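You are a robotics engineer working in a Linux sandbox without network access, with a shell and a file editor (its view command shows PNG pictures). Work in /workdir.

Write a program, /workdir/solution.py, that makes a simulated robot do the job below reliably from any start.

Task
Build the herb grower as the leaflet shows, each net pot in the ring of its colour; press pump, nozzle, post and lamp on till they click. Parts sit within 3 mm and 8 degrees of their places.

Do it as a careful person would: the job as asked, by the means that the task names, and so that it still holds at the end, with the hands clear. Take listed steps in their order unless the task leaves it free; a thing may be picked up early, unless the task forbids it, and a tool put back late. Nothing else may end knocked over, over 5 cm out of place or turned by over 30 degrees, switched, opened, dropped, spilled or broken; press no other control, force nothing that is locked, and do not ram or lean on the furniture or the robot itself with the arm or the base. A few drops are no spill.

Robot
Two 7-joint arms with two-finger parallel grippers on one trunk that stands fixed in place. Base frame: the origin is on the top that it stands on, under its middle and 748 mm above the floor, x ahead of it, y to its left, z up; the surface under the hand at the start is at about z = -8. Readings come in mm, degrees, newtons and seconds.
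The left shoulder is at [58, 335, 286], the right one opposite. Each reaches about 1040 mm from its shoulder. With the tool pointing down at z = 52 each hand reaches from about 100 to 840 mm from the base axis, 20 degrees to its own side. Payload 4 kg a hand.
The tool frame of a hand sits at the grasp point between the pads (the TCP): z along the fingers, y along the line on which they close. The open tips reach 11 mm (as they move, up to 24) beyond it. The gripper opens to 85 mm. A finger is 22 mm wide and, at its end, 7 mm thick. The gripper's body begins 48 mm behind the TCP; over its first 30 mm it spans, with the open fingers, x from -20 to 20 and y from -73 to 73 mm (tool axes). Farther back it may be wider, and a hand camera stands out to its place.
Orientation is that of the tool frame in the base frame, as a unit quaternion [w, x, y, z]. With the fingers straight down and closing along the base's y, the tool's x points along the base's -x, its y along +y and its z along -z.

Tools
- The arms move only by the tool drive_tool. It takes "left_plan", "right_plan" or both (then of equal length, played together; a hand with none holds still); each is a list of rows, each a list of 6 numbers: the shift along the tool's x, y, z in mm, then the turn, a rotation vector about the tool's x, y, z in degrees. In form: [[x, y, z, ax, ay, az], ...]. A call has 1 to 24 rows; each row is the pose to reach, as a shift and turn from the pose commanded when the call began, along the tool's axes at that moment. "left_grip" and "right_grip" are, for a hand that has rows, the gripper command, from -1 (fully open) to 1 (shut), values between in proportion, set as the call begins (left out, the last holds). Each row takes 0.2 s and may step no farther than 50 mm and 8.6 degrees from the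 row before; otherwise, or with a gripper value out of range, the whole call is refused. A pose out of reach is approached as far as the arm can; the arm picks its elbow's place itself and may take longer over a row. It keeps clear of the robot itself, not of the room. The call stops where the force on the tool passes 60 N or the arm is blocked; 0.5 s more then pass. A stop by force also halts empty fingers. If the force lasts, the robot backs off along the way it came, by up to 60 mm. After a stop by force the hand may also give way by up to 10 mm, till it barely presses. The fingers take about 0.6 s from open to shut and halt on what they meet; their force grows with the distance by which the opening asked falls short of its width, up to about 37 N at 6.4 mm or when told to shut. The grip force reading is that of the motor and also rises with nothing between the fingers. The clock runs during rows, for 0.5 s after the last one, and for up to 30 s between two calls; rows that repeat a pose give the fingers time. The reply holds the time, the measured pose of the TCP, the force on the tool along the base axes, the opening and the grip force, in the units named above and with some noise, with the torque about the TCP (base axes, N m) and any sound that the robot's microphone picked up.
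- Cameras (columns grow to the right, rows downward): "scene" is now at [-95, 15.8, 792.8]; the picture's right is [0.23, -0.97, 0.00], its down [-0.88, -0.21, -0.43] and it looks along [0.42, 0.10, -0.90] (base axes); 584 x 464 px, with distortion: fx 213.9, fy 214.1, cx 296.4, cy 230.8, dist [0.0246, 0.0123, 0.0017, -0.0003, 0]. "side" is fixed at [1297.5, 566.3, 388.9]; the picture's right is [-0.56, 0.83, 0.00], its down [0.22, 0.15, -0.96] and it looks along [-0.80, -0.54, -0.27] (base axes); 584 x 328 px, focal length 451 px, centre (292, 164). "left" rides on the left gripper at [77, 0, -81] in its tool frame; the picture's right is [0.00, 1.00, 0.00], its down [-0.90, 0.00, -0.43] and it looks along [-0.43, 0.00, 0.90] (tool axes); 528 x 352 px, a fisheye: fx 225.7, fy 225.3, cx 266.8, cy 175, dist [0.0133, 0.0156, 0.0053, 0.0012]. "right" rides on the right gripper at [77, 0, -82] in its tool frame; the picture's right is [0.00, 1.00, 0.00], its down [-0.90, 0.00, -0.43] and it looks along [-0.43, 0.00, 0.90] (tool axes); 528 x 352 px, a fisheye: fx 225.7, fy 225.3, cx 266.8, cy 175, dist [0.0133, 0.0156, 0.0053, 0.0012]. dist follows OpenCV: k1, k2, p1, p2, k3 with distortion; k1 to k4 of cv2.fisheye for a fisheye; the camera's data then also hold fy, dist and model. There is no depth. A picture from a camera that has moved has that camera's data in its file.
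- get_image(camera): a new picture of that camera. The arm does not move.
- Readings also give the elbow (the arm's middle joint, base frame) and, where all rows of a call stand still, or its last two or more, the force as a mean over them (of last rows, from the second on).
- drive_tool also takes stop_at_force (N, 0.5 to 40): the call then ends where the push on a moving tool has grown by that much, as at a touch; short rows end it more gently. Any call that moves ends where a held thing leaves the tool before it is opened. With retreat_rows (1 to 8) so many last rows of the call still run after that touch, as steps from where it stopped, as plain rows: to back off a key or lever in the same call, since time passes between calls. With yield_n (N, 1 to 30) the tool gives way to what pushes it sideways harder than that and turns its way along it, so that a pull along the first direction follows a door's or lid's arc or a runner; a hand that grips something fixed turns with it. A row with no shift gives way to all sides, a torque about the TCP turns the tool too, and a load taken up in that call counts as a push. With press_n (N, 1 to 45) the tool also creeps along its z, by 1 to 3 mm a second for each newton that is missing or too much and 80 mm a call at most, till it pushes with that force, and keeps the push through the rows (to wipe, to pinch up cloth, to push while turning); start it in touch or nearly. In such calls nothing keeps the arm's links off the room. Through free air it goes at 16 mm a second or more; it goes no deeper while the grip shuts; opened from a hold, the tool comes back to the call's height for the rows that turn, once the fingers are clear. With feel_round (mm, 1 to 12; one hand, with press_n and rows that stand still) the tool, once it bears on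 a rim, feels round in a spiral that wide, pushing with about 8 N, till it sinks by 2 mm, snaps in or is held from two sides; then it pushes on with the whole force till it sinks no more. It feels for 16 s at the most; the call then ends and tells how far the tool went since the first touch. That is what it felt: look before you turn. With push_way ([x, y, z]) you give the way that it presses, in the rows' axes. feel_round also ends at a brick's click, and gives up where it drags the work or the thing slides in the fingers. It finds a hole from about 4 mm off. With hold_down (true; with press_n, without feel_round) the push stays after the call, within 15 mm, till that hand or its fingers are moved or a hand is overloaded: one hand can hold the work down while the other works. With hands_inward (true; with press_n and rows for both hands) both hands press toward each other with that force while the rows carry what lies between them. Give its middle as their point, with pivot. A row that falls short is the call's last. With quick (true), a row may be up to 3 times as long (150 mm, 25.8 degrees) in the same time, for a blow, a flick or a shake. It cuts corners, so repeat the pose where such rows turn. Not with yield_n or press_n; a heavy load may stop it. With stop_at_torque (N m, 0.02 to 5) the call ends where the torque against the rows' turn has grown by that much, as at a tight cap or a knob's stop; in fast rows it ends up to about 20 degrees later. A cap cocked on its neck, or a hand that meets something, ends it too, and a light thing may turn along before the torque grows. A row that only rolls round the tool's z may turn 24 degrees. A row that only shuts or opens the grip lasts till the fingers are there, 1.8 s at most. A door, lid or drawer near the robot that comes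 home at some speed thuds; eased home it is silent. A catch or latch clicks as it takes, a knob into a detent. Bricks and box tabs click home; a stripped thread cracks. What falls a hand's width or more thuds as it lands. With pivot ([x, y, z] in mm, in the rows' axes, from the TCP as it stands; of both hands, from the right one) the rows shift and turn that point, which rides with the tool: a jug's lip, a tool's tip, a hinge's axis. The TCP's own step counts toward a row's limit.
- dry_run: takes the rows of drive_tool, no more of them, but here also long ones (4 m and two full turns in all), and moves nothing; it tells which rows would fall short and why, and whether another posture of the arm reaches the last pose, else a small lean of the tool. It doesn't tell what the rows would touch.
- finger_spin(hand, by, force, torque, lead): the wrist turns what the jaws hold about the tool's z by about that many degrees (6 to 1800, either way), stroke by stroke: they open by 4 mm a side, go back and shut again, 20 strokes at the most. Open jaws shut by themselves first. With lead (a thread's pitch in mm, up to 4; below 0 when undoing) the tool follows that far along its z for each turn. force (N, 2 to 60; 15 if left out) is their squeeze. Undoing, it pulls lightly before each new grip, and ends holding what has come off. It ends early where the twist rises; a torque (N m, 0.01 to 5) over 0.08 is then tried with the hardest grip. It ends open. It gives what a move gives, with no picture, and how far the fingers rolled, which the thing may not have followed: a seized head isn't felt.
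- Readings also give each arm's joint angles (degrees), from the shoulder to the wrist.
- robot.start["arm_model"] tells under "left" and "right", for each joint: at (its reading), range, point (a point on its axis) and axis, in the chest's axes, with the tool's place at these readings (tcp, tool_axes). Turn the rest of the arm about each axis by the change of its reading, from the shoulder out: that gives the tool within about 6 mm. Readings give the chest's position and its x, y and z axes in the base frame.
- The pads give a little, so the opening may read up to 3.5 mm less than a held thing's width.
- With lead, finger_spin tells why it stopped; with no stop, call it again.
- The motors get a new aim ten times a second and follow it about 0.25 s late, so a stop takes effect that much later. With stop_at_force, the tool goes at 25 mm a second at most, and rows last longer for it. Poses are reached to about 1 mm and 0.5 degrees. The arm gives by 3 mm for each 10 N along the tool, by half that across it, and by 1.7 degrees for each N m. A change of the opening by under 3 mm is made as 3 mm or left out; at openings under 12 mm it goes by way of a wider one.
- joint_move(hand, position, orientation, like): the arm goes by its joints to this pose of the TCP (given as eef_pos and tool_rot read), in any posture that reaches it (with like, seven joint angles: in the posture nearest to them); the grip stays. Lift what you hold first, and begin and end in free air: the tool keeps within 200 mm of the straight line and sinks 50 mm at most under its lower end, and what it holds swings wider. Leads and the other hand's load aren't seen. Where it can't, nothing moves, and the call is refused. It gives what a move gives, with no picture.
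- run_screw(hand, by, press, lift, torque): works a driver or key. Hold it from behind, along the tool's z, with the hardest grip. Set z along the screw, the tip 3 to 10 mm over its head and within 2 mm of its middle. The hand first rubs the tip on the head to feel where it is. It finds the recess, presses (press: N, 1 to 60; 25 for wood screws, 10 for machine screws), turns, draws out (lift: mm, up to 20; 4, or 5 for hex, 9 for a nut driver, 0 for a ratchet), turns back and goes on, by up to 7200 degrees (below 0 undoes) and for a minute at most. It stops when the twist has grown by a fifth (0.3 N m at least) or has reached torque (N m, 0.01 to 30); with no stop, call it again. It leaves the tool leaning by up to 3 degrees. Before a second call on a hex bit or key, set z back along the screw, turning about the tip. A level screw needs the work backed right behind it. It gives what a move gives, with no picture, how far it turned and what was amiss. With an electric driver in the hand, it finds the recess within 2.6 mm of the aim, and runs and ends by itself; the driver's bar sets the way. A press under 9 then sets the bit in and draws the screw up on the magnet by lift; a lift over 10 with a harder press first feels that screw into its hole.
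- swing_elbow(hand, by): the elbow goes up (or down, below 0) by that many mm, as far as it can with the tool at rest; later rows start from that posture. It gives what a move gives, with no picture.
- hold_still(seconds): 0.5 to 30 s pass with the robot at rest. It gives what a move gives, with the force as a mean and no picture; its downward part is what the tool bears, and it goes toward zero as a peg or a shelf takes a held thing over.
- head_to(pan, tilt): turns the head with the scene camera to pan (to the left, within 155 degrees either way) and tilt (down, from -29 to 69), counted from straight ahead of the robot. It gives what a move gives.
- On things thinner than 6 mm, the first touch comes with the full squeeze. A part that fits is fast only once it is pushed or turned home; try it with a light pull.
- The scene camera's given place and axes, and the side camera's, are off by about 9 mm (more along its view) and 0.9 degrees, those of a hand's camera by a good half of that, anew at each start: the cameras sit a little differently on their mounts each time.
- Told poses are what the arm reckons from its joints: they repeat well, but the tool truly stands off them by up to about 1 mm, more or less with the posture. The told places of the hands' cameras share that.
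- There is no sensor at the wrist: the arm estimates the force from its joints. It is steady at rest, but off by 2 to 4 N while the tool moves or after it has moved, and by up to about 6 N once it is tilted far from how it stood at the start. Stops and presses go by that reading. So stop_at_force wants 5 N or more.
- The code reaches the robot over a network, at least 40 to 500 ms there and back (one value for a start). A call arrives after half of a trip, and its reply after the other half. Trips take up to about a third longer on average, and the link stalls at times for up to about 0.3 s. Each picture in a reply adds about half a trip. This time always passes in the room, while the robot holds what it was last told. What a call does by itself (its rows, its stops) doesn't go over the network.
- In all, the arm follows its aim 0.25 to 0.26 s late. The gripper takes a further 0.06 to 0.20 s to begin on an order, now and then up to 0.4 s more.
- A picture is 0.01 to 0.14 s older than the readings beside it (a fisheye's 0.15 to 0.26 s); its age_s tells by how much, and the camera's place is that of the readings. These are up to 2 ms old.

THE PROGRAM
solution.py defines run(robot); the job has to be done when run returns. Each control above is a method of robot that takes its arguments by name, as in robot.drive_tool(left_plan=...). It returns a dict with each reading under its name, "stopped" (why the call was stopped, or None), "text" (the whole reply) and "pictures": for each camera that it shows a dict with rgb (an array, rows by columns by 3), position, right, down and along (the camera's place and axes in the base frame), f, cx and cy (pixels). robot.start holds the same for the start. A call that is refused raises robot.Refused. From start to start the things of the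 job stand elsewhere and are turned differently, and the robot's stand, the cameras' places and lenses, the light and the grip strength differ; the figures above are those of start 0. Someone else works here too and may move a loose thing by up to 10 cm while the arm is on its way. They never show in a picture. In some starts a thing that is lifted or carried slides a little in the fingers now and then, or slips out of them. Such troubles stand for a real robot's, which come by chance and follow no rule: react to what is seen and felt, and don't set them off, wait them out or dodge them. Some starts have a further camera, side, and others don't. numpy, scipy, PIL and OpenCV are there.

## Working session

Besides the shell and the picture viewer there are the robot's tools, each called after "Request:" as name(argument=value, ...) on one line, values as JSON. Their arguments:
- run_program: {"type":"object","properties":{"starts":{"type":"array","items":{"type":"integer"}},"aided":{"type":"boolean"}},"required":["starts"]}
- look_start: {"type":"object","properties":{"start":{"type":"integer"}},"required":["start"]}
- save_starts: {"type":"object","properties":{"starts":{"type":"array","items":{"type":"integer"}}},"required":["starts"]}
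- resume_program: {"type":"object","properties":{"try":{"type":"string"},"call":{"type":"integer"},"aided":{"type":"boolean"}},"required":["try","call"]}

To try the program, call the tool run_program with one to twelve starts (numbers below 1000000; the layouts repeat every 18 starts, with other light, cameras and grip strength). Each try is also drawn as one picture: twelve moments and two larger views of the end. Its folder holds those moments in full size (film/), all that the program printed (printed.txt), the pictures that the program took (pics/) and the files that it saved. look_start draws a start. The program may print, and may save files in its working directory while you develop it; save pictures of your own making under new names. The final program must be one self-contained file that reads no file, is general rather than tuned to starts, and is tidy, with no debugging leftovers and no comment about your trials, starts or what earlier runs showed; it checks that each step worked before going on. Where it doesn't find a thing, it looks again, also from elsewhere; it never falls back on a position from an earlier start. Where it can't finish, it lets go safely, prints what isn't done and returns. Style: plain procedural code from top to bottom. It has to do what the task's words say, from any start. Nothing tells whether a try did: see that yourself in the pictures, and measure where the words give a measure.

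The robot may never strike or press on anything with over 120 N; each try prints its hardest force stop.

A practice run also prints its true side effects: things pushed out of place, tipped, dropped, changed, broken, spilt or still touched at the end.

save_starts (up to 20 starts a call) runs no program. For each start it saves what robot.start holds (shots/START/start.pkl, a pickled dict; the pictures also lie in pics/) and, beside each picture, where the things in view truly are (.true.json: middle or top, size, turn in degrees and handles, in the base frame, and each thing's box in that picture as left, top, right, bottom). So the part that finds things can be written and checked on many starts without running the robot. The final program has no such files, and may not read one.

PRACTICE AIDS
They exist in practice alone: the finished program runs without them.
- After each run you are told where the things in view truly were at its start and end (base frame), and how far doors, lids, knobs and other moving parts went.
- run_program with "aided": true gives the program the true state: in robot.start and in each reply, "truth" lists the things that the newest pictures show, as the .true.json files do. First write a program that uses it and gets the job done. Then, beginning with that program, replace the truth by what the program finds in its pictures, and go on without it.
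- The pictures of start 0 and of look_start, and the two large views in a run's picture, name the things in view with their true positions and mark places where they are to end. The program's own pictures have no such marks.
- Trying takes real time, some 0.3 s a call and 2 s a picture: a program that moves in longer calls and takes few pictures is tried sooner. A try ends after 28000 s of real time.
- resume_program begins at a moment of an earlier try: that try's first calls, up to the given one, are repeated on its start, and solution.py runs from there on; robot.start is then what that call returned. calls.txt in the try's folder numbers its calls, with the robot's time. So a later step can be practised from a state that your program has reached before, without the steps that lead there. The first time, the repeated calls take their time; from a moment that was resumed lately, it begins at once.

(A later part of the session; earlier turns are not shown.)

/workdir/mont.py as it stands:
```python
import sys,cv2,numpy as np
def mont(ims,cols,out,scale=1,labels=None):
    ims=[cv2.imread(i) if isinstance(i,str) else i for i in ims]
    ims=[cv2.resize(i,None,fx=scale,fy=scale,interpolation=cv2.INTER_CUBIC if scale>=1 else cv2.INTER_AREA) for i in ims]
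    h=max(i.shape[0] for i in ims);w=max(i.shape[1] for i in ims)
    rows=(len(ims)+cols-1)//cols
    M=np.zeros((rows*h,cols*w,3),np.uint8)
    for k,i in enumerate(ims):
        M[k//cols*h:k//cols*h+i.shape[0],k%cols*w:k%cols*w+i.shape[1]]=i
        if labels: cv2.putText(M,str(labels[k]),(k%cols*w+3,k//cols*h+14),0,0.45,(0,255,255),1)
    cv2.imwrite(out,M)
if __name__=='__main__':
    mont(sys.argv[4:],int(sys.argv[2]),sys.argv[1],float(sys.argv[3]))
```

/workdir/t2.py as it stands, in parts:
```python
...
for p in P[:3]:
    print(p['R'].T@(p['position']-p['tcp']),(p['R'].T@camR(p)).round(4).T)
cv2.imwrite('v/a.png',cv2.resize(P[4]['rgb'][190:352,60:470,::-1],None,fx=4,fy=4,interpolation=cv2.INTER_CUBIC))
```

View /workdir/v/b.png

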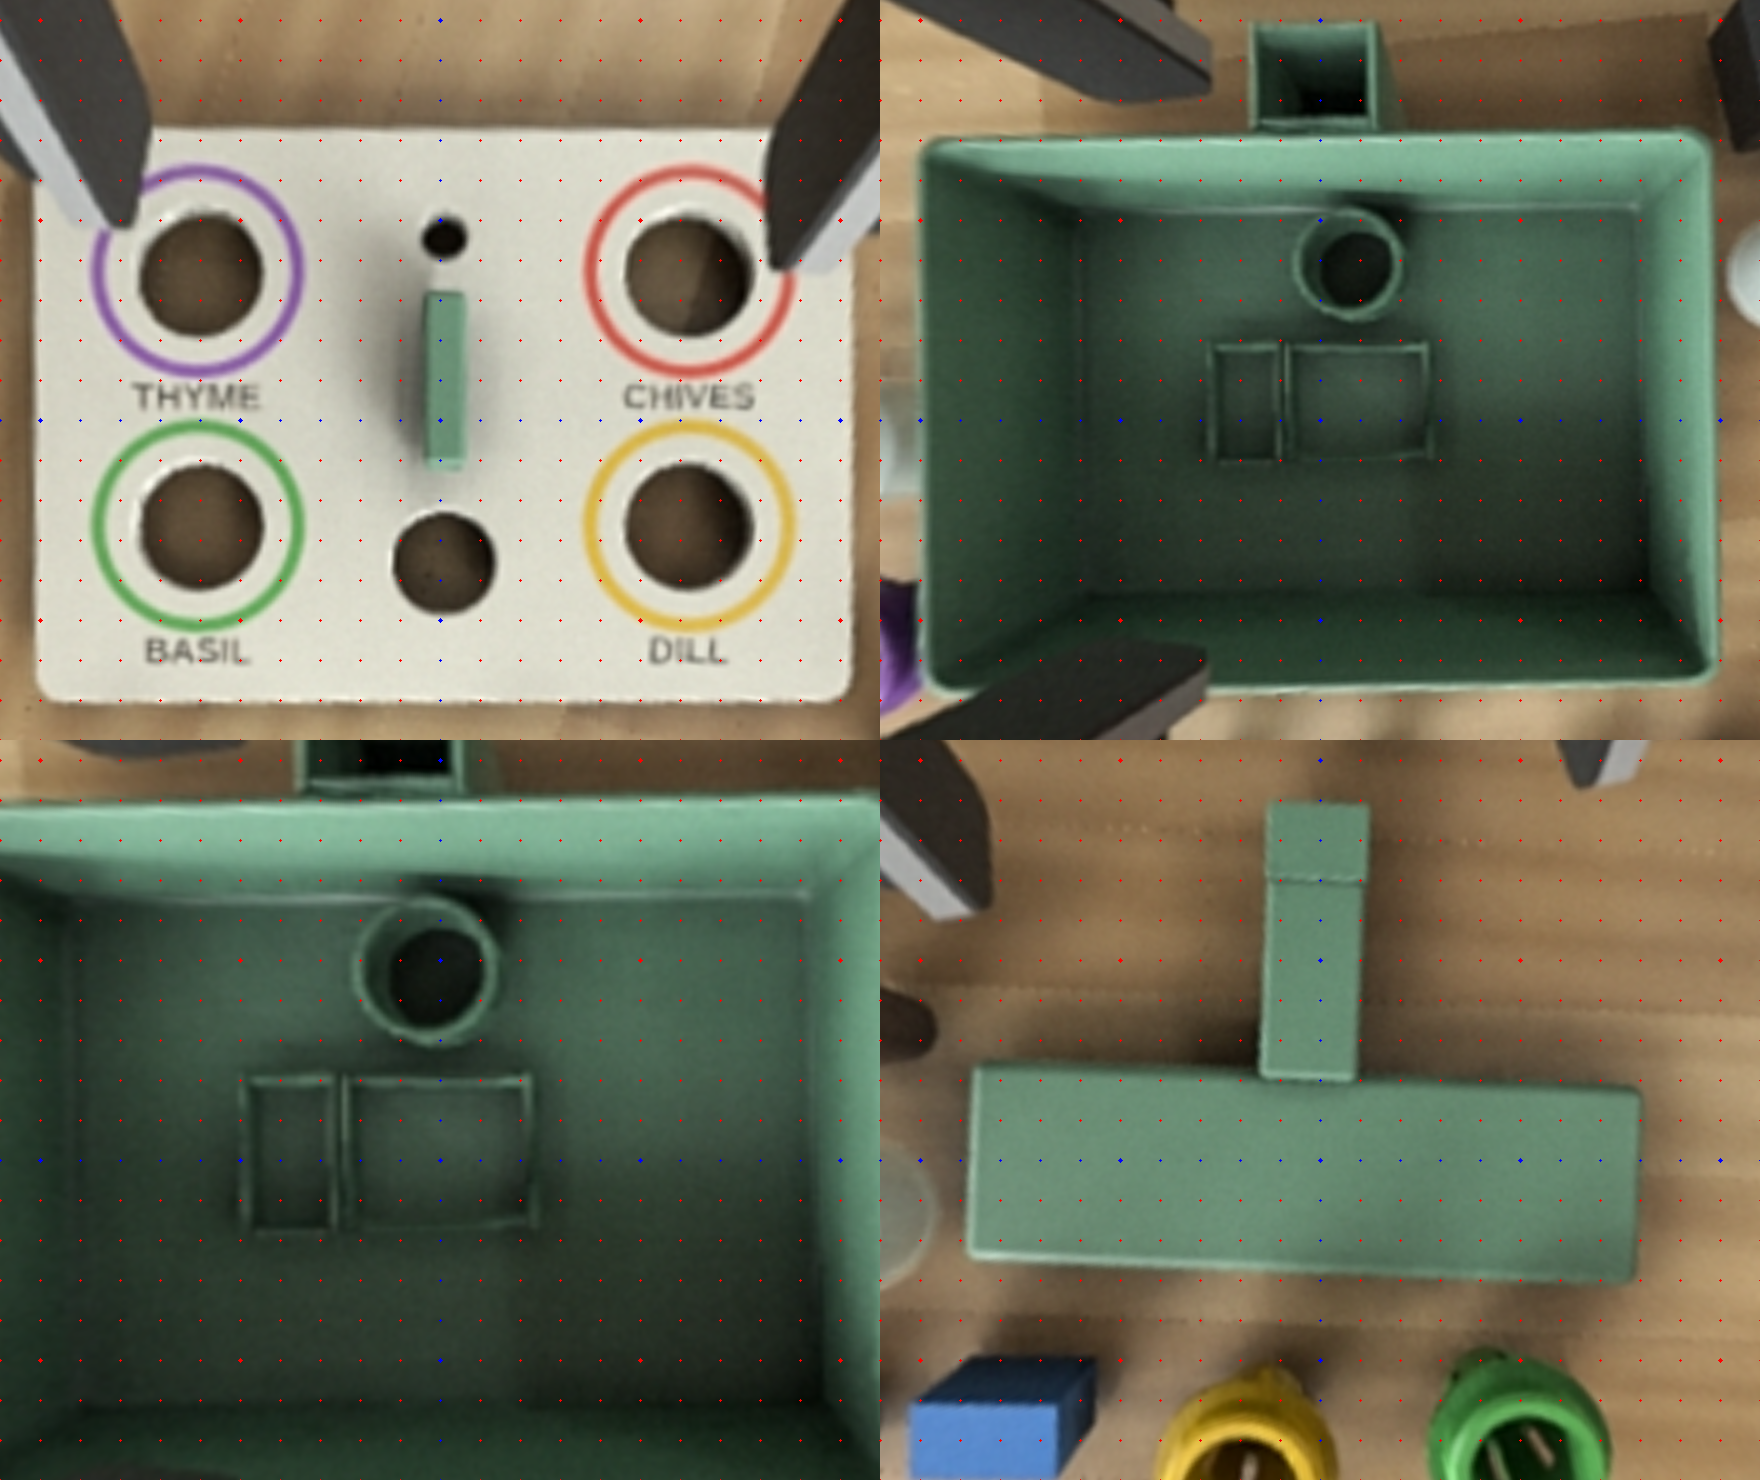

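View /workdir/v/a.png

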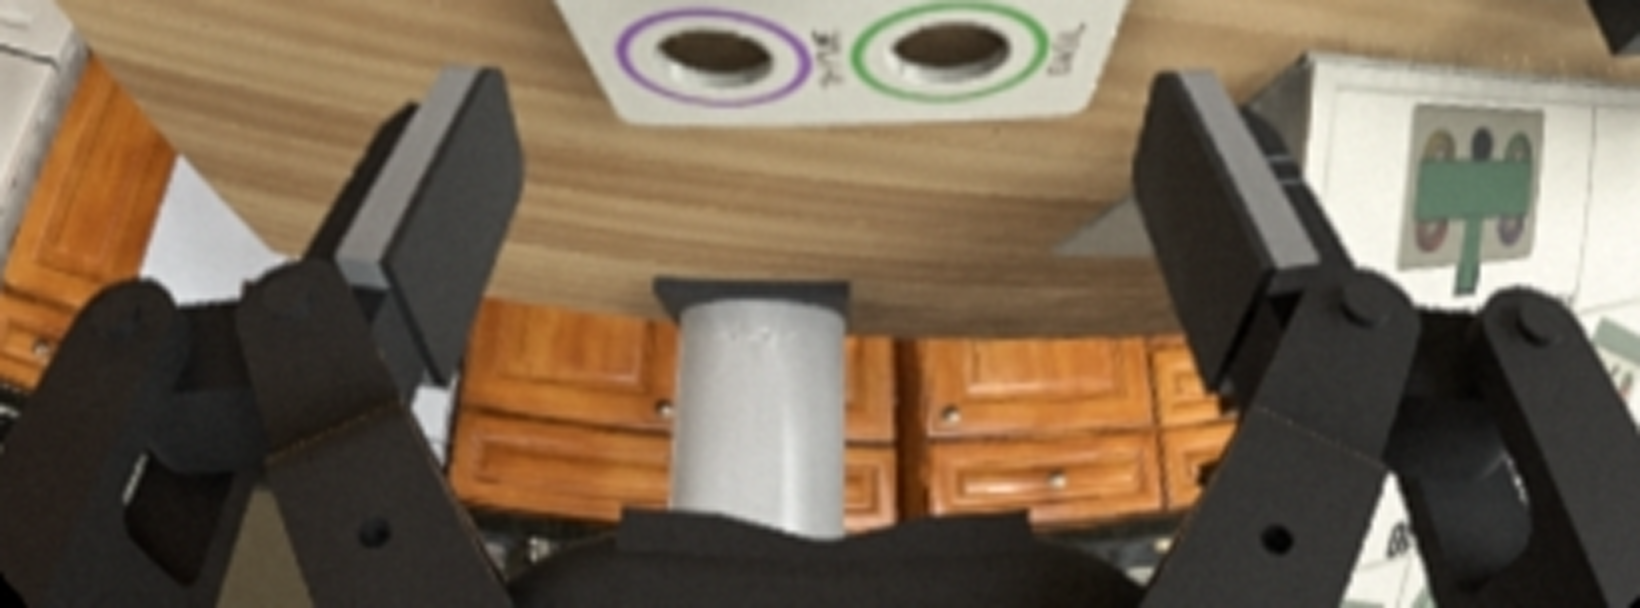

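```bash
cd /workdir; cat > core0.py <<'E'
import numpy as np, cv2, pickle
from scipy.spatial.transform import Rotation as Rot
def unit(v): return v/np.maximum(np.linalg.norm(v,axis=-1,keepdims=True),1e-9)
def frame(p=(0,0,0),R=None):
    T=np.eye(4);T[:3,3]=p
    if R is not None:T[:3,:3]=R
    return T
def turn(axis,deg): return frame(R=Rot.from_euler(axis,deg,degrees=True).as_matrix())
def apply(T,P): return np.asarray(P,float)@T[:3,:3].T+T[:3,3]
inv=np.linalg.inv
def nudge(T,d,c=None):
    c=T[:3,3] if c is None else c
    R=Rot.from_rotvec(d[3:]).as_matrix(); return frame(c+d[:3]-R@c,R)@T
def lens(v,q):
    fx,fy,cx,cy,k=v['lens'];r=np.maximum(np.hypot(q[...,0],q[...,1]),1e-9);t=np.arctan2(r,q[...,2]);s=t*t
    d=t*(1+s*(k[0]+s*(k[1]+s*(k[2]+s*k[3]))))/r
    return np.stack([q[...,0]*d*fx+cx,q[...,1]*d*fy+cy],-1)
def project(v,P): return lens(v,(P-v['cam'][:3,3])@v['cam'][:3,:3])
def mkview(p):
    R=Rot.from_matrix(np.array([p['right'],p['down'],p['along']]).T).as_matrix()
    v=dict(img=p['rgb'].astype('f'),lens=(p['f'],p['fy'],p['cx'],p['cy'],p['dist']),told=frame(p['position'],R),tool=frame(p['tcp'],p['R']),gap=p['gap'],tag=p['tag'],hand=p['cam'])
    v['cam']=v['told'].copy();return v
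def ring(level,at):
    if len(level)==2:
        a=np.arange(32)*np.pi/16; xy=level[1]*np.c_[np.cos(a),np.sin(a)]*1.003
    else: xy=np.array([[1,-1],[1,1],[-1,1],[-1,-1]])*level[1:]
    return np.c_[xy+at,np.full(len(xy),level[0])]
def loft(levels,at=(0,0),solid=True,skip=(),sides=True):
    V=np.array([ring(l,at) for l in levels]);W=np.roll(V,-1,1);n=V.shape[1]
    N=unit(np.cross((W-V)[:-1]+(W-V)[1:],V[1:]-V[:-1]));cap=np.tile([0,0,1.],(1,n,1));M=np.r_[-cap,N,cap]
    k=[i for i in range(len(V)) if i not in skip]
    E=[np.stack([V[k],W[k],M[:-1][k],M[1:][k]],2).reshape(-1,4,3)]
    if sides:E.append(np.stack([V[:-1],V[1:],np.roll(N,1,1),N],2).reshape(-1,4,3))
    S=[np.r_[np.c_[N[i],(N[i]*V[i]).sum(1)],[[0,0,-1,-levels[i][0]],[0,0,1,levels[i+1][0]]]] for i in range(len(N)) if solid and levels[i+1][0]>levels[i][0]+.01]
    return np.concatenate(E),S
def mark(level,at=(0,0),ridge=False):
    V=ring(level,at);up=np.tile([0,0,1.],(len(V),1))
    return np.stack([V,np.roll(V,-1,0),up,up*(0 if ridge else .5)],1),[]
def build(pieces,step=1.5,like=None):
    E=np.concatenate([p[0] for p in pieces]);L=np.linalg.norm(E[:,1]-E[:,0],axis=1)
    n=np.maximum(1,np.round(L/step)).astype(int) if like is None else like['n']
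    i=np.repeat(np.arange(len(E)),n);f=np.concatenate([(np.arange(k)+.5)/k for k in n])[:,None]
    e=E[i]
    return dict(n=n,P=e[:,0]*(1-f)+e[:,1]*f,D=unit(e[:,1]-e[:,0]),A=e[:,2],B=e[:,3],sharp=(e[:,2]*e[:,3]).sum(1)<.6,ridge=~e[:,3].any(1),solids=[s for p in pieces for s in p[1]])
def hidden(solids,eye,P,grow):
    out=np.zeros(len(P),bool)
    for s in solids:
        a=P@s[:,:3].T-s[:,3]-grow;b=s[:,:3]@eye-s[:,3]-grow;d=a-b
        t=a/np.where(abs(d)<1e-9,1e-9,d)
        out|=np.where(d>-1e-9,t,0).max(1).clip(0)<np.where(d<=-1e-9,t,1).min(1).clip(None,1)
    return out
def tip(gap): return np.sqrt(57.5**2-(gap/2-5.7)**2)-33.1
def fingers(gap):
    t=tip(gap);g=gap/2;S=[]
    for s in (-1,1):
        S+=loft([(t-38,11,3.75),(t,11,3.75)],(0,s*(g+3.75)))[1]+loft([(t-38,7,8),(t-4,7,6)],(0,s*(g+7)))[1]+loft([(t-62,19,18),(t-37,15,17)],(0,s*(g+17)))[1]
    return S+loft([(-140,38,60),(-58,24,60)])[1]
def visible(m,T,v,others=()):
    eye=apply(inv(T),v['cam'][:3,3]);w=unit(eye-m['P']);a=(w*m['A']).sum(1);b=(w*m['B']).sum(1)
    i=np.flatnonzero((a*b<0)|(m['sharp']&(a>.1)&((b>.05)|m['ridge'])))
    i=i[~hidden(m['solids'],eye,m['P'][i],-.1)]
    P=apply(T,m['P'][i]);uv=project(v,P)
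    ok=(uv>5).all(1)&(uv<[523,347]).all(1)&(np.hypot(*(uv-v['lens'][2:4]).T)<245)
    for S,U,g in [(fingers(v['gap']),v['tool'],2)]*(not m.get('finger'))+[(o['solids'],U,1.5) for o,U in others]:
        W=inv(U);ok&=~hidden(S,apply(W,v['cam'][:3,3]),apply(W,P),g)
    return i[ok]
def measure(m,T,v,i,reach):
    P=apply(T,m['P'][i]);uv=project(v,P);J=np.stack([project(v,P+e*.1)-uv for e in np.eye(3)],2)*10
    t=unit(np.einsum('nij,nj->ni',J,m['D'][i]@T[:3,:3].T));n=t[:,::-1]*[1,-1];g=np.einsum('ni,nij->nj',n,J)
    s=np.arange(-reach-2.5,reach+2.51,.5)
    X=(uv[:,None]+s[None,:,None]*n[:,None]).astype('f')
    I=sum(cv2.remap(v['img'],X+(k*t[:,None]).astype('f'),None,cv2.INTER_CUBIC) for k in (-1,0,1))/3
    G=np.linalg.norm(I[:,5:-3]-I[:,3:-5]+.5*(I[:,6:-2]-I[:,2:-6]),axis=2)/2
    H=(I[:,:-8]+I[:,1:-7]+I[:,8:]+I[:,7:-1]-2*I[:,4:-4]-I[:,3:-5]-I[:,5:-3]).sum(2)/8
    G=np.where(m['ridge'][i,None],H,G);s=s[4:-4]
    c=G[:,1:-1];pk=(c>=G[:,:-2])&(c>G[:,2:]);sc=np.where(pk,np.sqrt(c.clip(0))*np.exp(-.5*(s[1:-1]/reach*1.3)**2),0)
    k=sc.argmax(1);a=np.arange(len(k));l,c,r=G[a,k],G[a,k+1],G[a,k+2]
    res=s[k+1]+.25*(l-r)/np.minimum(l-2*c+r,-1e-6)
    w=(sc[a,k]>0)*c**2/(c**2+15**2)
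    return P,g,np.where(w>0,res,0),w
def draw(v,items,box=None,scale=6):
    uvs=[project(v,apply(T,m['P'][visible(m,T,v)])) for m,T in items]
    if box is None:
        a=np.concatenate(uvs);box=np.r_[a.min(0)-8,a.max(0)+8].astype(int).clip(0)
    x0,y0,x1,y1=box;im=v['img'][y0:y1,x0:x1,::-1].astype(np.uint8)
    if scale>20: scale=scale/max(im.shape[:2])
    im=cv2.resize(im,None,fx=scale,fy=scale,interpolation=cv2.INTER_CUBIC)
    for uv in uvs:
        for u in (uv-[x0,y0]+.5)*scale-.5: cv2.circle(im,tuple((u*16).astype(int)),12,(255,0,255),-1,cv2.LINE_AA,4)
    return im
E
cat > meas.py <<'E'
from core0 import *
from mont import mont
from types import SimpleNamespace as NS
def deck(d): return [loft([(d.z-3,100,70),(d.z,100,70)],skip=(0,),sides=False),loft([(d.z,d.hx,d.hy),(d.hz,d.hx,d.hy)],(0,d.hc))]+[mark((d.z,d.rr),(s*d.x,y),True) for s in(-1,1) for y in (d.y1,d.y2)]
def deckholes(d): return [mark((d.z,d.r),(s*60,y)) for s in(-1,1) for y in (36,-26)]+[mark((d.z,d.r1),(0,d.y1)),mark((d.z,d.r2),(0,d.y2))]
def tank(d): return [loft([(0,100,70),(d.h,100,70)],sides=False,skip=(0,)),loft([(0,d.sx,d.sy),(d.sz,d.sx,d.sy)],(0,d.sc)),]
def inside(d): return [mark((d.tz,d.tr),(0,d.ty),True),mark((d.cz,d.cx,d.cy),(d.x,d.y),True),mark((d.fz,d.fx,d.fy),(d.x2,d.y),True)]
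def pot(d): return [loft([(0,d.r0),(d.z1,d.r1),(d.z1,d.rf),(d.z2,d.rf),(d.z2,d.rc),(d.z3,d.rc),(d.h,d.rt)]),mark((d.h,d.ri))]
def pellet(d): return [loft([(0,d.r0),(d.z1,d.r1),(d.h,d.r2)])]
def dome(d): return [loft([(0,d.r0),(d.z1,d.r1),(d.z2,d.r2),(31,d.r3)])]
def flo(d): return [loft([(0,d.r0),(3,d.r),(d.z1,d.r),(d.z1,d.rs),(d.z2,d.rs),(d.z2,d.rt),(d.h,d.rt)])]
def noz(d): return [loft([(0,d.r0),(d.z1,d.r0),(d.z1,d.r1),(d.h,d.r2)])]
def cap(d): return [loft([(0,11.5),(d.z1,12),(d.z1,d.r1),(d.h,d.r1)])]
def filt(d): return [loft([(0,d.x,d.y),(d.h,d.x,d.y)])]
def pump(d): return [loft([(0,d.x,d.y),(d.h,d.x,d.y)]),loft([(d.h,d.r),(d.h2-2,d.r),(d.h2,d.r-1.5)],(d.ox,d.oy))]
def post(d): return [loft([(0,d.x,d.y),(d.h,d.x,d.y)]),loft([(d.h,d.tx,d.ty),(d.h2-2,d.tx,d.ty),(d.h2,d.tx-1.5,d.ty-1.5)])]
def lamp(d): return [loft([(0,d.x,d.y),(d.h,d.x,d.y)]),loft([(d.a0,d.ax,d.ay),(d.a1,d.ax,d.ay)],(0,d.ac)),loft([(d.s0,d.sx,d.sy),(d.s1,d.sx,d.sy)],(0,d.sc))]
def F(x,y,yaw=0,z=-8): return frame((x,y,z))@turn('z',yaw)
ALL=list(range(37))
K=dict(
deck=(deck,dict(z=11,hx=4.5,hy=20,hz=27,hc=8,rr=24.5,x=60,y1=36,y2=-26),[(F(429,291,3),range(9),[0,1,2,5])]),
tank=(tank,dict(h=68,sx=16,sy=13,sz=62,sc=85),[(F(461.2,-132.8,70),range(24,31),[0,1,5])]),
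pot=(pot,dict(r0=11.5,z1=32,r1=14.5,rf=20,z2=34,rc=17,z3=42,h=44,rt=15.5,ri=12.5),[(F(713,230),[12,13,14,15,16,17],[0,1]),(F(705,168),[13,14,15,17],[0,1]),(F(661,-6),[18,19,20,21,23],[0,1])]),
pellet=(pellet,dict(r0=8,z1=25,r1=11.5,h=51,r2=11.5),[(F(585,95),[18,19,20,35,36],[0,1]),(F(589,-172),[22,24,27,28],[0,1])]),
dome=(dome,dict(r0=21,z1=22,r1=20,z2=28,r2=18,r3=14),[(F(631,73),[18,19,20,21],[0,1]),(F(467,22),[32,33,34,36],[0,1])]),
flo=(flo,dict(r0=12,r=13.5,z1=22,rs=3,z2=68,rt=3.5,h=80),[(F(683,55),[18,19,20,21],[0,1])]),
noz=(noz,dict(r0=9,z1=12,r1=12,r2=13,h=20),[(F(620,-108),[22,23,24,27,28],[0,1])]),
cap=(cap,dict(z1=6,r1=15,h=17),[(F(630,-60),[20,22,23,24,27,28],[0,1])]),
filt=(filt,dict(x=9,y=17,h=32),[(F(687,109,168),[14,15,17,18,19,20],[0,1,5])]),
pump=(pump,dict(x=21,y=17,h=30,r=5,h2=40,ox=0,oy=0),[(F(403,27,172,9)@turn('x',90),[31,32,33,34,35],[0,1,2,5])]),
post=(post,dict(x=13,y=10,h=180,tx=9,ty=7,h2=195),[(F(404,98,77,2)@turn('x',90),[18,19,21,31,32,33,34,35,36],[0,1,2,5])]),
lamp=(lamp,dict(x=85,y=25,h=16,a0=8,ax=12,ay=26,a1=22,ac=47,s0=0,sx=13,sy=10,s1=24,sc=83),[(F(642,194,76),[9,10,11,12,13,14,15],[0,1,5])]),
)
def solve(V,K,names,E,reaches,cal=False,perview=False,shape=True,fixed=(),sig=2.):
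    D0={n:dict(K[n][1]) for n in names}
    for reach in reaches:
        cols={};rows=[]
        def col(k): return cols.setdefault(k,len(cols))
        stats={}
        for n in names:
            fn,D,inst=K[n];m=build(fn(NS(**D)),3 if n in('deck','tank','lamp') else 1.5)
            dP={k:(build(fn(NS(**{**D,k:D[k]+.01})),like=m)['P']-m['P'])*100 for k in D if shape and (n,k) not in fixed}
            for j,(T,vs,dof) in enumerate(inst):
                for vi in vs:
                    v=V[vi];i=visible(m,T,v)
                    if len(i)<3:continue
                    P,g,r,w=measure(m,T,v,i,reach);w=w/(1+(r/(reach*.25))**2)**2
                    J={(n,j,a):np.c_[g,np.cross(P-T[:3,3],g)][:,a] for a in dof}
                    J.update({(n,k):((dP[k][i]@T[:3,:3].T)*g).sum(1) for k in dP})
                    C=v['cam'];Jc=-np.c_[g@C[:3,:3],np.cross(P-C[:3,3],g)@C[:3,:3]]
                    if cal:J.update({('E',a):Jc[:,a] for a in range(6)})
                    if perview:J.update({('V',vi,a):Jc[:,a] for a in range(6)})
                    rows.append(([col(k) for k in J],np.array(list(J.values())).T,r,w));stats.setdefault(n,[]).append(abs(r[w>.02]))
        A=np.zeros((len(cols),)*2);b=np.zeros(len(cols))
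        for c,J,r,w in rows: A[np.ix_(c,c)]+=J.T@(J*w[:,None]);b[c]+=J.T@(r*w)
        for k,c in cols.items():
            if k[0]=='V':
                p=1/(.35 if k[2]<3 else .0015)**2;A[c,c]+=p;b[c]-=p*V[k[1]].setdefault('d',np.zeros(6))[k[2]]
            elif k[0]!='E' and len(k)==2: A[c,c]+=1/sig**2;b[c]-=(K[k[0]][1][k[1]]-D0[k[0]][k[1]])/sig**2
            else:A[c,c]+=.01
        x=np.linalg.solve(A,b);X={k:x[c] for k,c in cols.items()}
        for n in names:
            fn,D,inst=K[n]
            for k in D:D[k]+=X.get((n,k),0)
            for j,(T,vs,dof) in enumerate(inst):T[:]=nudge(T,np.array([X.get((n,j,a),0) for a in range(6)]))
        if cal:E[:]=E@nudge(np.eye(4),np.array([X['E',a] for a in range(6)]))
        for vi,v in enumerate(V):
            v['d']=v.get('d',0)+np.array([X.get(('V',vi,a),0) for a in range(6)]);v['cam']=v['told']@E@nudge(np.eye(4),v['d'])
    for n in names:
        print(n,'med %.2f'%np.median(np.concatenate(stats[n])),' '.join('%s=%.1f'%kv for kv in K[n][1].items()),[np.r_[T[:3,3],np.degrees(np.arctan2(T[1,0],T[0,0]))].round(1).tolist() for T,_,_ in K[n][2]])
    if cal:print('E',E[:3,3].round(2),Rot.from_matrix(E[:3,:3]).as_rotvec(degrees=True).round(2))
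def M(n): return build(K[n][0](NS(**K[n][1])))
if __name__=='__main__':
    V=[mkview(p) for p in pickle.load(open('data/close0.pkl','rb'))];E=np.eye(4)
    ms=np.array([inv(v['tool'])@v['told'] for v in V]);print(ms.mean(0).round(4),ms.std(0).round(4))
    solve(V,K,['deck'],E,[8,8,6,4],cal=True,shape=False)
    solve(V,K,['deck','tank'],E,[4,3,2,2,2],cal=True)
    solve(V,K,['deck','tank'],E,[2,2,1.5,1.5],cal=True,perview=True)
    for v in V[:9]+V[24:31]:print(v['d'][:3].round(2),np.degrees(v['d'][3:]).round(2))
    rest=[n for n in K if n not in('deck','tank')]
    solve(V,K,rest,E,[8,6,4,3],shape=False)
    solve(V,K,rest,E,[5,4,4,3,3,2,2])
    solve(V,K,list(K),E,[2,2,2,1.5,1.5],cal=True,perview=True)
    pickle.dump((V,{n:k[1:] for n,k in K.items()},E),open('data/meas.pkl','wb'))
E
time python3 meas.py
```

```text
[[-1.90000e-03 -9.02700e-01 -4.30300e-01  7.64104e+01]
 [ 1.00000e+00 -1.70000e-03 -1.00000e-03 -4.27200e-01]
 [ 2.00000e-04 -4.30300e-01  9.02700e-01 -8.16179e+01]
 [ 0.00000e+00  0.00000e+00  0.00000e+00  1.00000e+00]] [[0.0007 0.0005 0.001  0.1493]
 [0.     0.0008 0.001  0.178 ]
 [0.0011 0.001  0.0005 0.1777]
 [0.     0.     0.     0.    ]]
deck med 0.32 z=11.0 hx=4.5 hy=20.0 hz=27.0 hc=8.0 rr=24.5 x=60.0 y1=36.0 y2=-26.0 [[429.5, 290.3, -7.5, 3.0]]
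E [ 1.64 -0.29  0.89] [ 0.13 -0.32 -0.05]
deck med 0.14 z=11.3 hx=4.6 hy=19.3 hz=26.7 hc=6.6 rr=24.4 x=60.1 y1=35.1 y2=-27.0 [[429.4, 290.9, -7.6, 3.1]]
tank med 0.34 h=66.8 sx=16.2 sy=13.9 sz=61.7 sc=85.2 [[460.3, -133.0, -8.0, 70.7]]
E [ 1.32 -0.48  0.48] [ 0.08 -0.23 -0.13]
deck med 0.08 z=11.3 hx=4.6 hy=19.3 hz=26.7 hc=6.4 rr=24.4 x=60.1 y1=35.1 y2=-27.1 [[429.4, 291.0, -7.5, 3.3]]
tank med 0.15 h=66.6 sx=16.4 sy=13.9 sz=61.3 sc=85.3 [[460.3, -133.2, -8.0, 71.0]]
E [ 1.02 -0.28  0.36] [ 0.13 -0.15 -0.3 ]
[-0.02  0.03 -0.01] [ 0.01 -0.    0.02]
[-0.07  0.12  0.02] [-0.02 -0.01 -0.  ]
[ 0.    0.06 -0.12] [-0.04  0.02  0.03]
[-0.02  0.09 -0.18] [-0.03 -0.01 -0.  ]
[-0.04  0.04  0.22] [-0.    0.03 -0.03]
[ 0.04 -0.07  0.09] [0.   0.01 0.01]
[-0.16 -0.02  0.09] [ 0.01 -0.05  0.01]
[ 0.16 -0.04  0.15] [ 0.04  0.01 -0.01]
[ 0.09  0.04 -0.07] [-0.01  0.02  0.01]
[ 0.04 -0.19  0.03] [0.08 0.   0.  ]
[-0.12 -0.05  0.07] [ 0.01 -0.03  0.01]
[-0.03 -0.1   0.14] [ 0.02 -0.01  0.  ]
[ 0.09  0.06 -0.05] [-0.01  0.02  0.01]
[ 0.01  0.08 -0.14] [-0.02  0.01 -0.01]
[0.05 0.01 0.02] [ 0.    0.01 -0.01]
[-0.02 -0.06 -0.26] [-0.03 -0.02 -0.02]
pot med 0.67 r0=11.5 z1=32.0 r1=14.5 rf=20.0 z2=34.0 rc=17.0 z3=42.0 h=44.0 rt=15.5 ri=12.5 [[712.9, 229.7, -8.0, 0.0], [705.1, 168.1, -8.0, 0.0], [660.6, -6.0, -8.0, 0.0]]
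pellet med 0.45 r0=8.0 z1=25.0 r1=11.5 h=51.0 r2=11.5 [[585.2, 94.9, -8.0, 0.0], [589.1, -172.3, -8.0, 0.0]]
dome med 0.51 r0=21.0 z1=22.0 r1=20.0 z2=28.0 r2=18.0 r3=14.0 [[631.1, 73.0, -8.0, 0.0], [467.2, 21.5, -8.0, 0.0]]
flo med 0.35 r0=12.0 r=13.5 z1=22.0 rs=3.0 z2=68.0 rt=3.5 h=80.0 [[683.6, 54.4, -8.0, 0.0]]
noz med 0.54 r0=9.0 z1=12.0 r1=12.0 r2=13.0 h=20.0 [[621.8, -109.2, -8.0, 0.0]]
cap med 0.46 z1=6.0 r1=15.0 h=17.0 [[629.3, -59.9, -8.0, 0.0]]
filt med 0.43 x=9.0 y=17.0 h=32.0 [[687.1, 109.2, -8.0, 168.3]]
pump med 0.65 x=21.0 y=17.0 h=30.0 r=5.0 h2=40.0 ox=0.0 oy=0.0 [[402.2, 23.8, 7.6, 173.3]]
post med 0.30 x=13.0 y=10.0 h=180.0 tx=9.0 ty=7.0 h2=195.0 [[404.0, 98.2, 1.4, 76.1]]
lamp med 0.74 x=85.0 y=25.0 h=16.0 a0=8.0 ax=12.0 ay=26.0 a1=22.0 ac=47.0 s0=0.0 sx=13.0 sy=10.0 s1=24.0 sc=83.0 [[642.5, 193.4, -8.0, 76.3]]
pot med 0.33 r0=12.0 z1=31.6 r1=15.4 rf=20.9 z2=34.6 rc=17.3 z3=41.6 h=43.8 rt=16.1 ri=13.1 [[713.3, 229.9, -8.0, 0.0], [705.0, 168.0, -8.0, 0.0], [661.1, -6.6, -8.0, 0.0]]
pellet med 0.19 r0=8.4 z1=24.4 r1=11.3 h=50.2 r2=11.0 [[585.1, 94.8, -8.0, 0.0], [589.7, -172.5, -8.0, 0.0]]
dome med 0.18 r0=21.2 z1=20.4 r1=20.8 z2=26.3 r2=19.5 r3=12.7 [[631.3, 72.9, -8.0, 0.0], [467.5, 21.3, -8.0, 0.0]]
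flo med 0.19 r0=12.8 r=13.4 z1=21.5 rs=3.2 z2=66.0 rt=3.7 h=79.6 [[683.8, 54.3, -8.0, 0.0]]
noz med 0.29 r0=9.4 z1=12.2 r1=11.8 r2=14.2 h=22.3 [[621.8, -109.4, -8.0, 0.0]]
cap med 0.21 z1=8.0 r1=16.8 h=19.4 [[629.2, -60.7, -8.0, 0.0]]
filt med 0.26 x=8.9 y=17.0 h=31.2 [[687.3, 109.0, -8.0, 167.6]]
pump med 0.23 x=21.0 y=15.8 h=30.8 r=4.6 h2=43.1 ox=-0.1 oy=0.1 [[402.2, 21.0, 7.6, 174.1]]
post med 0.22 x=13.1 y=9.6 h=177.9 tx=9.1 ty=5.6 h2=193.6 [[404.0, 98.2, 1.7, 76.1]]
lamp med 0.32 x=85.1 y=25.1 h=14.7 a0=6.9 ax=11.7 ay=24.5 a1=21.4 ac=48.5 s0=0.1 sx=12.1 sy=9.6 s1=22.8 sc=82.0 [[643.4, 193.2, -8.0, 76.1]]
deck med 0.09 z=11.2 hx=4.6 hy=19.3 hz=26.8 hc=6.4 rr=24.4 x=60.1 y1=35.1 y2=-27.0 [[429.4, 291.0, -7.7, 3.4]]
tank med 0.15 h=66.3 sx=16.3 sy=14.0 sz=61.4 sc=85.0 [[460.1, -133.1, -8.0, 71.2]]
pot med 0.18 r0=12.0 z1=31.6 r1=15.5 rf=20.9 z2=34.7 rc=17.3 z3=42.4 h=43.8 rt=16.1 ri=13.1 [[713.3, 229.8, -8.0, 0.0], [705.1, 167.9, -8.0, 0.0], [661.1, -6.7, -8.0, 0.0]]
pellet med 0.15 r0=8.3 z1=24.1 r1=11.2 h=50.3 r2=11.0 [[585.1, 94.8, -8.0, 0.0], [589.4, -172.3, -8.0, 0.0]]
dome med 0.13 r0=21.1 z1=19.4 r1=21.0 z2=26.1 r2=19.5 r3=12.3 [[631.3, 73.0, -8.0, 0.0], [467.4, 21.5, -8.0, 0.0]]
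flo med 0.17 r0=12.7 r=13.3 z1=21.6 rs=3.2 z2=66.0 rt=3.7 h=79.5 [[683.7, 54.5, -8.0, 0.0]]
noz med 0.16 r0=9.2 z1=12.4 r1=11.8 r2=14.2 h=22.6 [[621.4, -109.4, -8.0, 0.0]]
cap med 0.12 z1=7.9 r1=16.8 h=19.5 [[629.1, -60.7, -8.0, 0.0]]
filt med 0.16 x=9.0 y=16.9 h=31.4 [[687.3, 109.2, -8.0, 167.4]]
pump med 0.17 x=20.9 y=15.8 h=30.6 r=4.5 h2=42.9 ox=-0.0 oy=0.1 [[402.2, 21.3, 7.5, 174.1]]
post med 0.12 x=13.1 y=9.7 h=176.9 tx=9.0 ty=5.6 h2=193.6 [[403.9, 98.2, 1.7, 76.1]]
lamp med 0.24 x=85.1 y=25.2 h=14.4 a0=6.6 ax=11.8 ay=24.4 a1=21.1 ac=48.6 s0=-0.1 sx=12.2 sy=9.6 s1=22.4 sc=82.1 [[643.5, 193.4, -8.0, 76.2]]
E [ 0.76 -0.38  0.63] [ 0.12 -0.07 -0.37]
real	0m5.045s
user	0m5.020s
sys	0m0.207s
```

```bash
cd /workdir
cat > t4.py <<'E'
from meas import *
V,KK,E=pickle.load(open('data/meas.pkl','rb'))
for n in K:K[n]=(K[n][0],)+KK[n]
K['inside']=(inside,dict(tz=28,tr=15.5,ty=43,cz=10,cx=22.5,cy=18,x=0,y=0,fz=10,fx=11,fy=19,x2=-36),[(K['tank'][2][0][0],range(24,31),[])])
solve(V,K,['inside'],E,[4,3,3,2,2],sig=5)
K['holes']=(deckholes,dict(z=10,r=16,r1=6,y1=43,r2=13,y2=-37),[(K['deck'][2][0][0],[0,1,3,6,8],[])])
solve(V,K,['holes'],E,[3,3,2,2],sig=5)
L=[('pot',0,17),('pot',2,21),('pellet',0,18),('dome',1,33),('flo',0,18),('noz',0,22),('cap',0,22),('pump',0,31),('post',0,32),('lamp',0,9),('lamp',0,12),('holes',0,8),('inside',0,25),('inside',0,29),('tank',0,30),('deck',0,2)]
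mont([draw(V[v],[(M(n),K[n][2][j][0])],scale=440) for n,j,v in L],4,'v/a.png')
E
python3 t4.py
```

```text
inside med 0.32 tz=27.9 tr=15.9 ty=42.7 cz=7.1 cx=22.8 cy=17.7 x=0.0 y=-1.1 fz=9.8 fx=10.8 fy=18.5 x2=-35.1 [[460.1, -133.1, -8.0, 71.2]]
holes med 0.32 z=10.4 r=16.2 r1=5.5 y1=44.0 r2=12.7 y2=-36.2 [[429.4, 291.0, -7.7, 3.4]]
```

View /workdir/v/a.png

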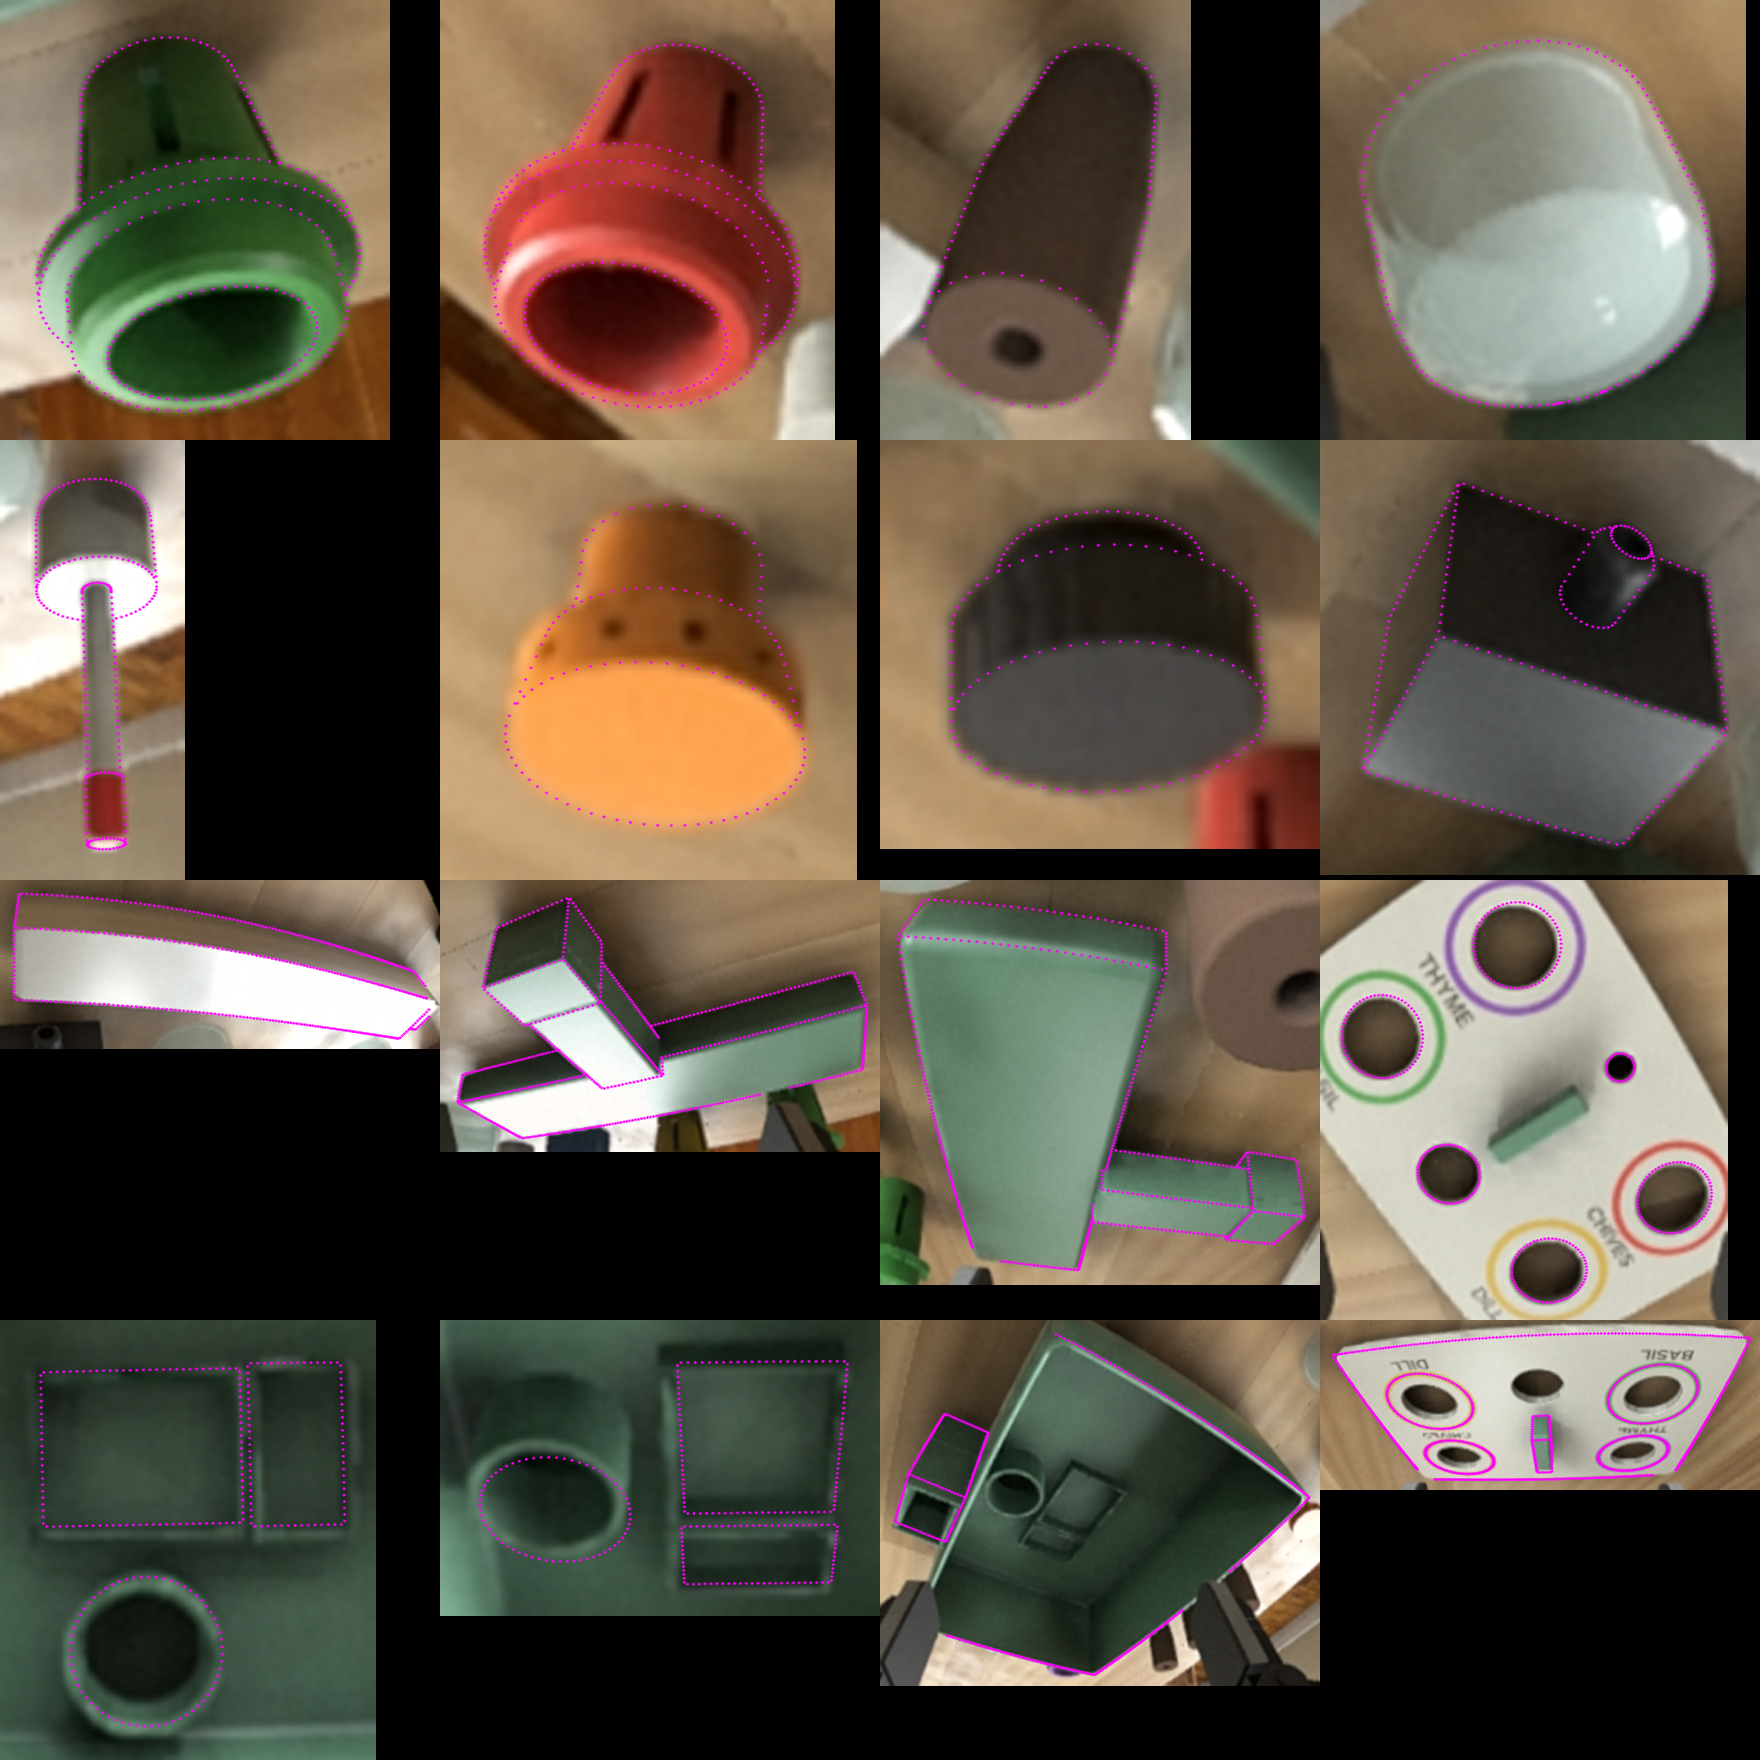

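```bash
cd /workdir; cat > t4.py <<'E'
from meas import *
import core0
V,KK,E=pickle.load(open('data/meas.pkl','rb'))
for n in K:K[n]=(K[n][0],)+KK[n]
def noz(d): return [loft([(0,d.r0),(d.z1,d.r0),(d.z1,d.r2),(d.h,d.r2)])]
K['noz']=(noz,dict(r0=9,z1=14,r2=14,h=22.5),K['noz'][2]);solve(V,K,['noz'],E,[3,2,2])
def holes(d): return [mark((d.z,d.r),(s*60,y)) for s in(-1,1) for y in (35,-27)]+[mark((d.z,d.r1),(0,d.y1)),mark((d.z,d.r2),(0,d.y2))]
K['holes']=(holes,dict(z=10,r=16,r1=6,y1=43,r2=13,y2=-37),[(K['deck'][2][0][0],[0,1,3,6,8],[])])
solve(V,K,['holes'],E,[3,3,2,2],sig=5)
for v in V:v['img']=255-v['img']
def rim(d): return [mark((d.z,d.x,d.y),(0,0),True),mark((d.sz,d.sx,d.sy),(0,d.sc),True)]+inside(NS(tz=d.tz,tr=d.tr,ty=d.ty,cz=d.cz,cx=d.cx,cy=d.cy,x=d.x1,y=d.y1,fz=d.fz,fx=d.fx,fy=d.fy,x2=d.x2))
K['rim']=(rim,dict(z=68,x=98.5,y=68.5,sz=62,sx=15,sy=12,sc=85,tz=28,tr=16.5,ty=44,cz=10,cx=23,cy=19,x1=0,y1=0,fz=10,fx=11,fy=19,x2=-36),[(K['tank'][2][0][0].copy(),range(24,31),[0,1,5])])
solve(V,K,['rim'],E,[3,3,3,2,2,2],sig=5)
for v in V:v['img']=255-v['img']
def fing(d):
    return [loft([(d.t-38,11,3.7),(d.t-d.c,11,3.7),(d.t,11-d.c,3.7)],(d.x,d.y+s*(d.g+3.7))) for s in(-1,1)]
Mt=np.mean([inv(v['tool'])@v['told'] for v in V],0)
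for v in V:v['tool']=v['told']@inv(Mt)
print(Mt@E,V[0]['gap'])
v=dict(V[6]);v['cam']=v['told']@E
m=build(fing(NS(t=11,c=2,x=0,y=0,g=42.6)));m['finger']=1
L=[('noz',0,22),('rim',0,25),('rim',0,28),('rim',0,29)]
mont([draw(V[v],[(M(n),K[n][2][j][0])],scale=800) for n,j,v in L[1:]]+[draw(v,[(m,v['tool'])],scale=800)],2,'v/a.png')
cv2.imwrite('v/b.png',draw(v,[(m,v['tool'])],scale=1600))
E
python3 t4.py
```

```text
noz med 0.17 r0=9.1 z1=14.8 r2=14.1 h=22.6 [[621.3, -109.4, -8.0, 0.0]]
holes med 0.13 z=10.7 r=15.7 r1=5.5 y1=43.9 r2=12.7 y2=-36.2 [[429.4, 291.0, -7.7, 3.4]]
rim med 0.21 z=66.9 x=98.7 y=68.6 sz=61.9 sx=14.8 sy=11.9 sc=84.9 tz=24.4 tr=15.9 ty=44.6 cz=11.3 cx=23.0 cy=18.0 x1=0.9 y1=0.6 fz=11.2 fx=11.0 fy=19.0 x2=-36.9 [[460.1, -133.4, -8.0, 71.2]]
[[ 3.36536946e-03 -9.03572082e-01 -4.28420991e-01  7.64798276e+01]
 [ 9.99984956e-01  4.80929449e-03 -2.28744261e-03  3.32179790e-01]
 [ 4.12733778e-03 -4.28406982e-01  9.03575167e-01 -8.08912772e+01]
 [ 0.00000000e+00  0.00000000e+00  0.00000000e+00  1.00000000e+00]] 85.2
```

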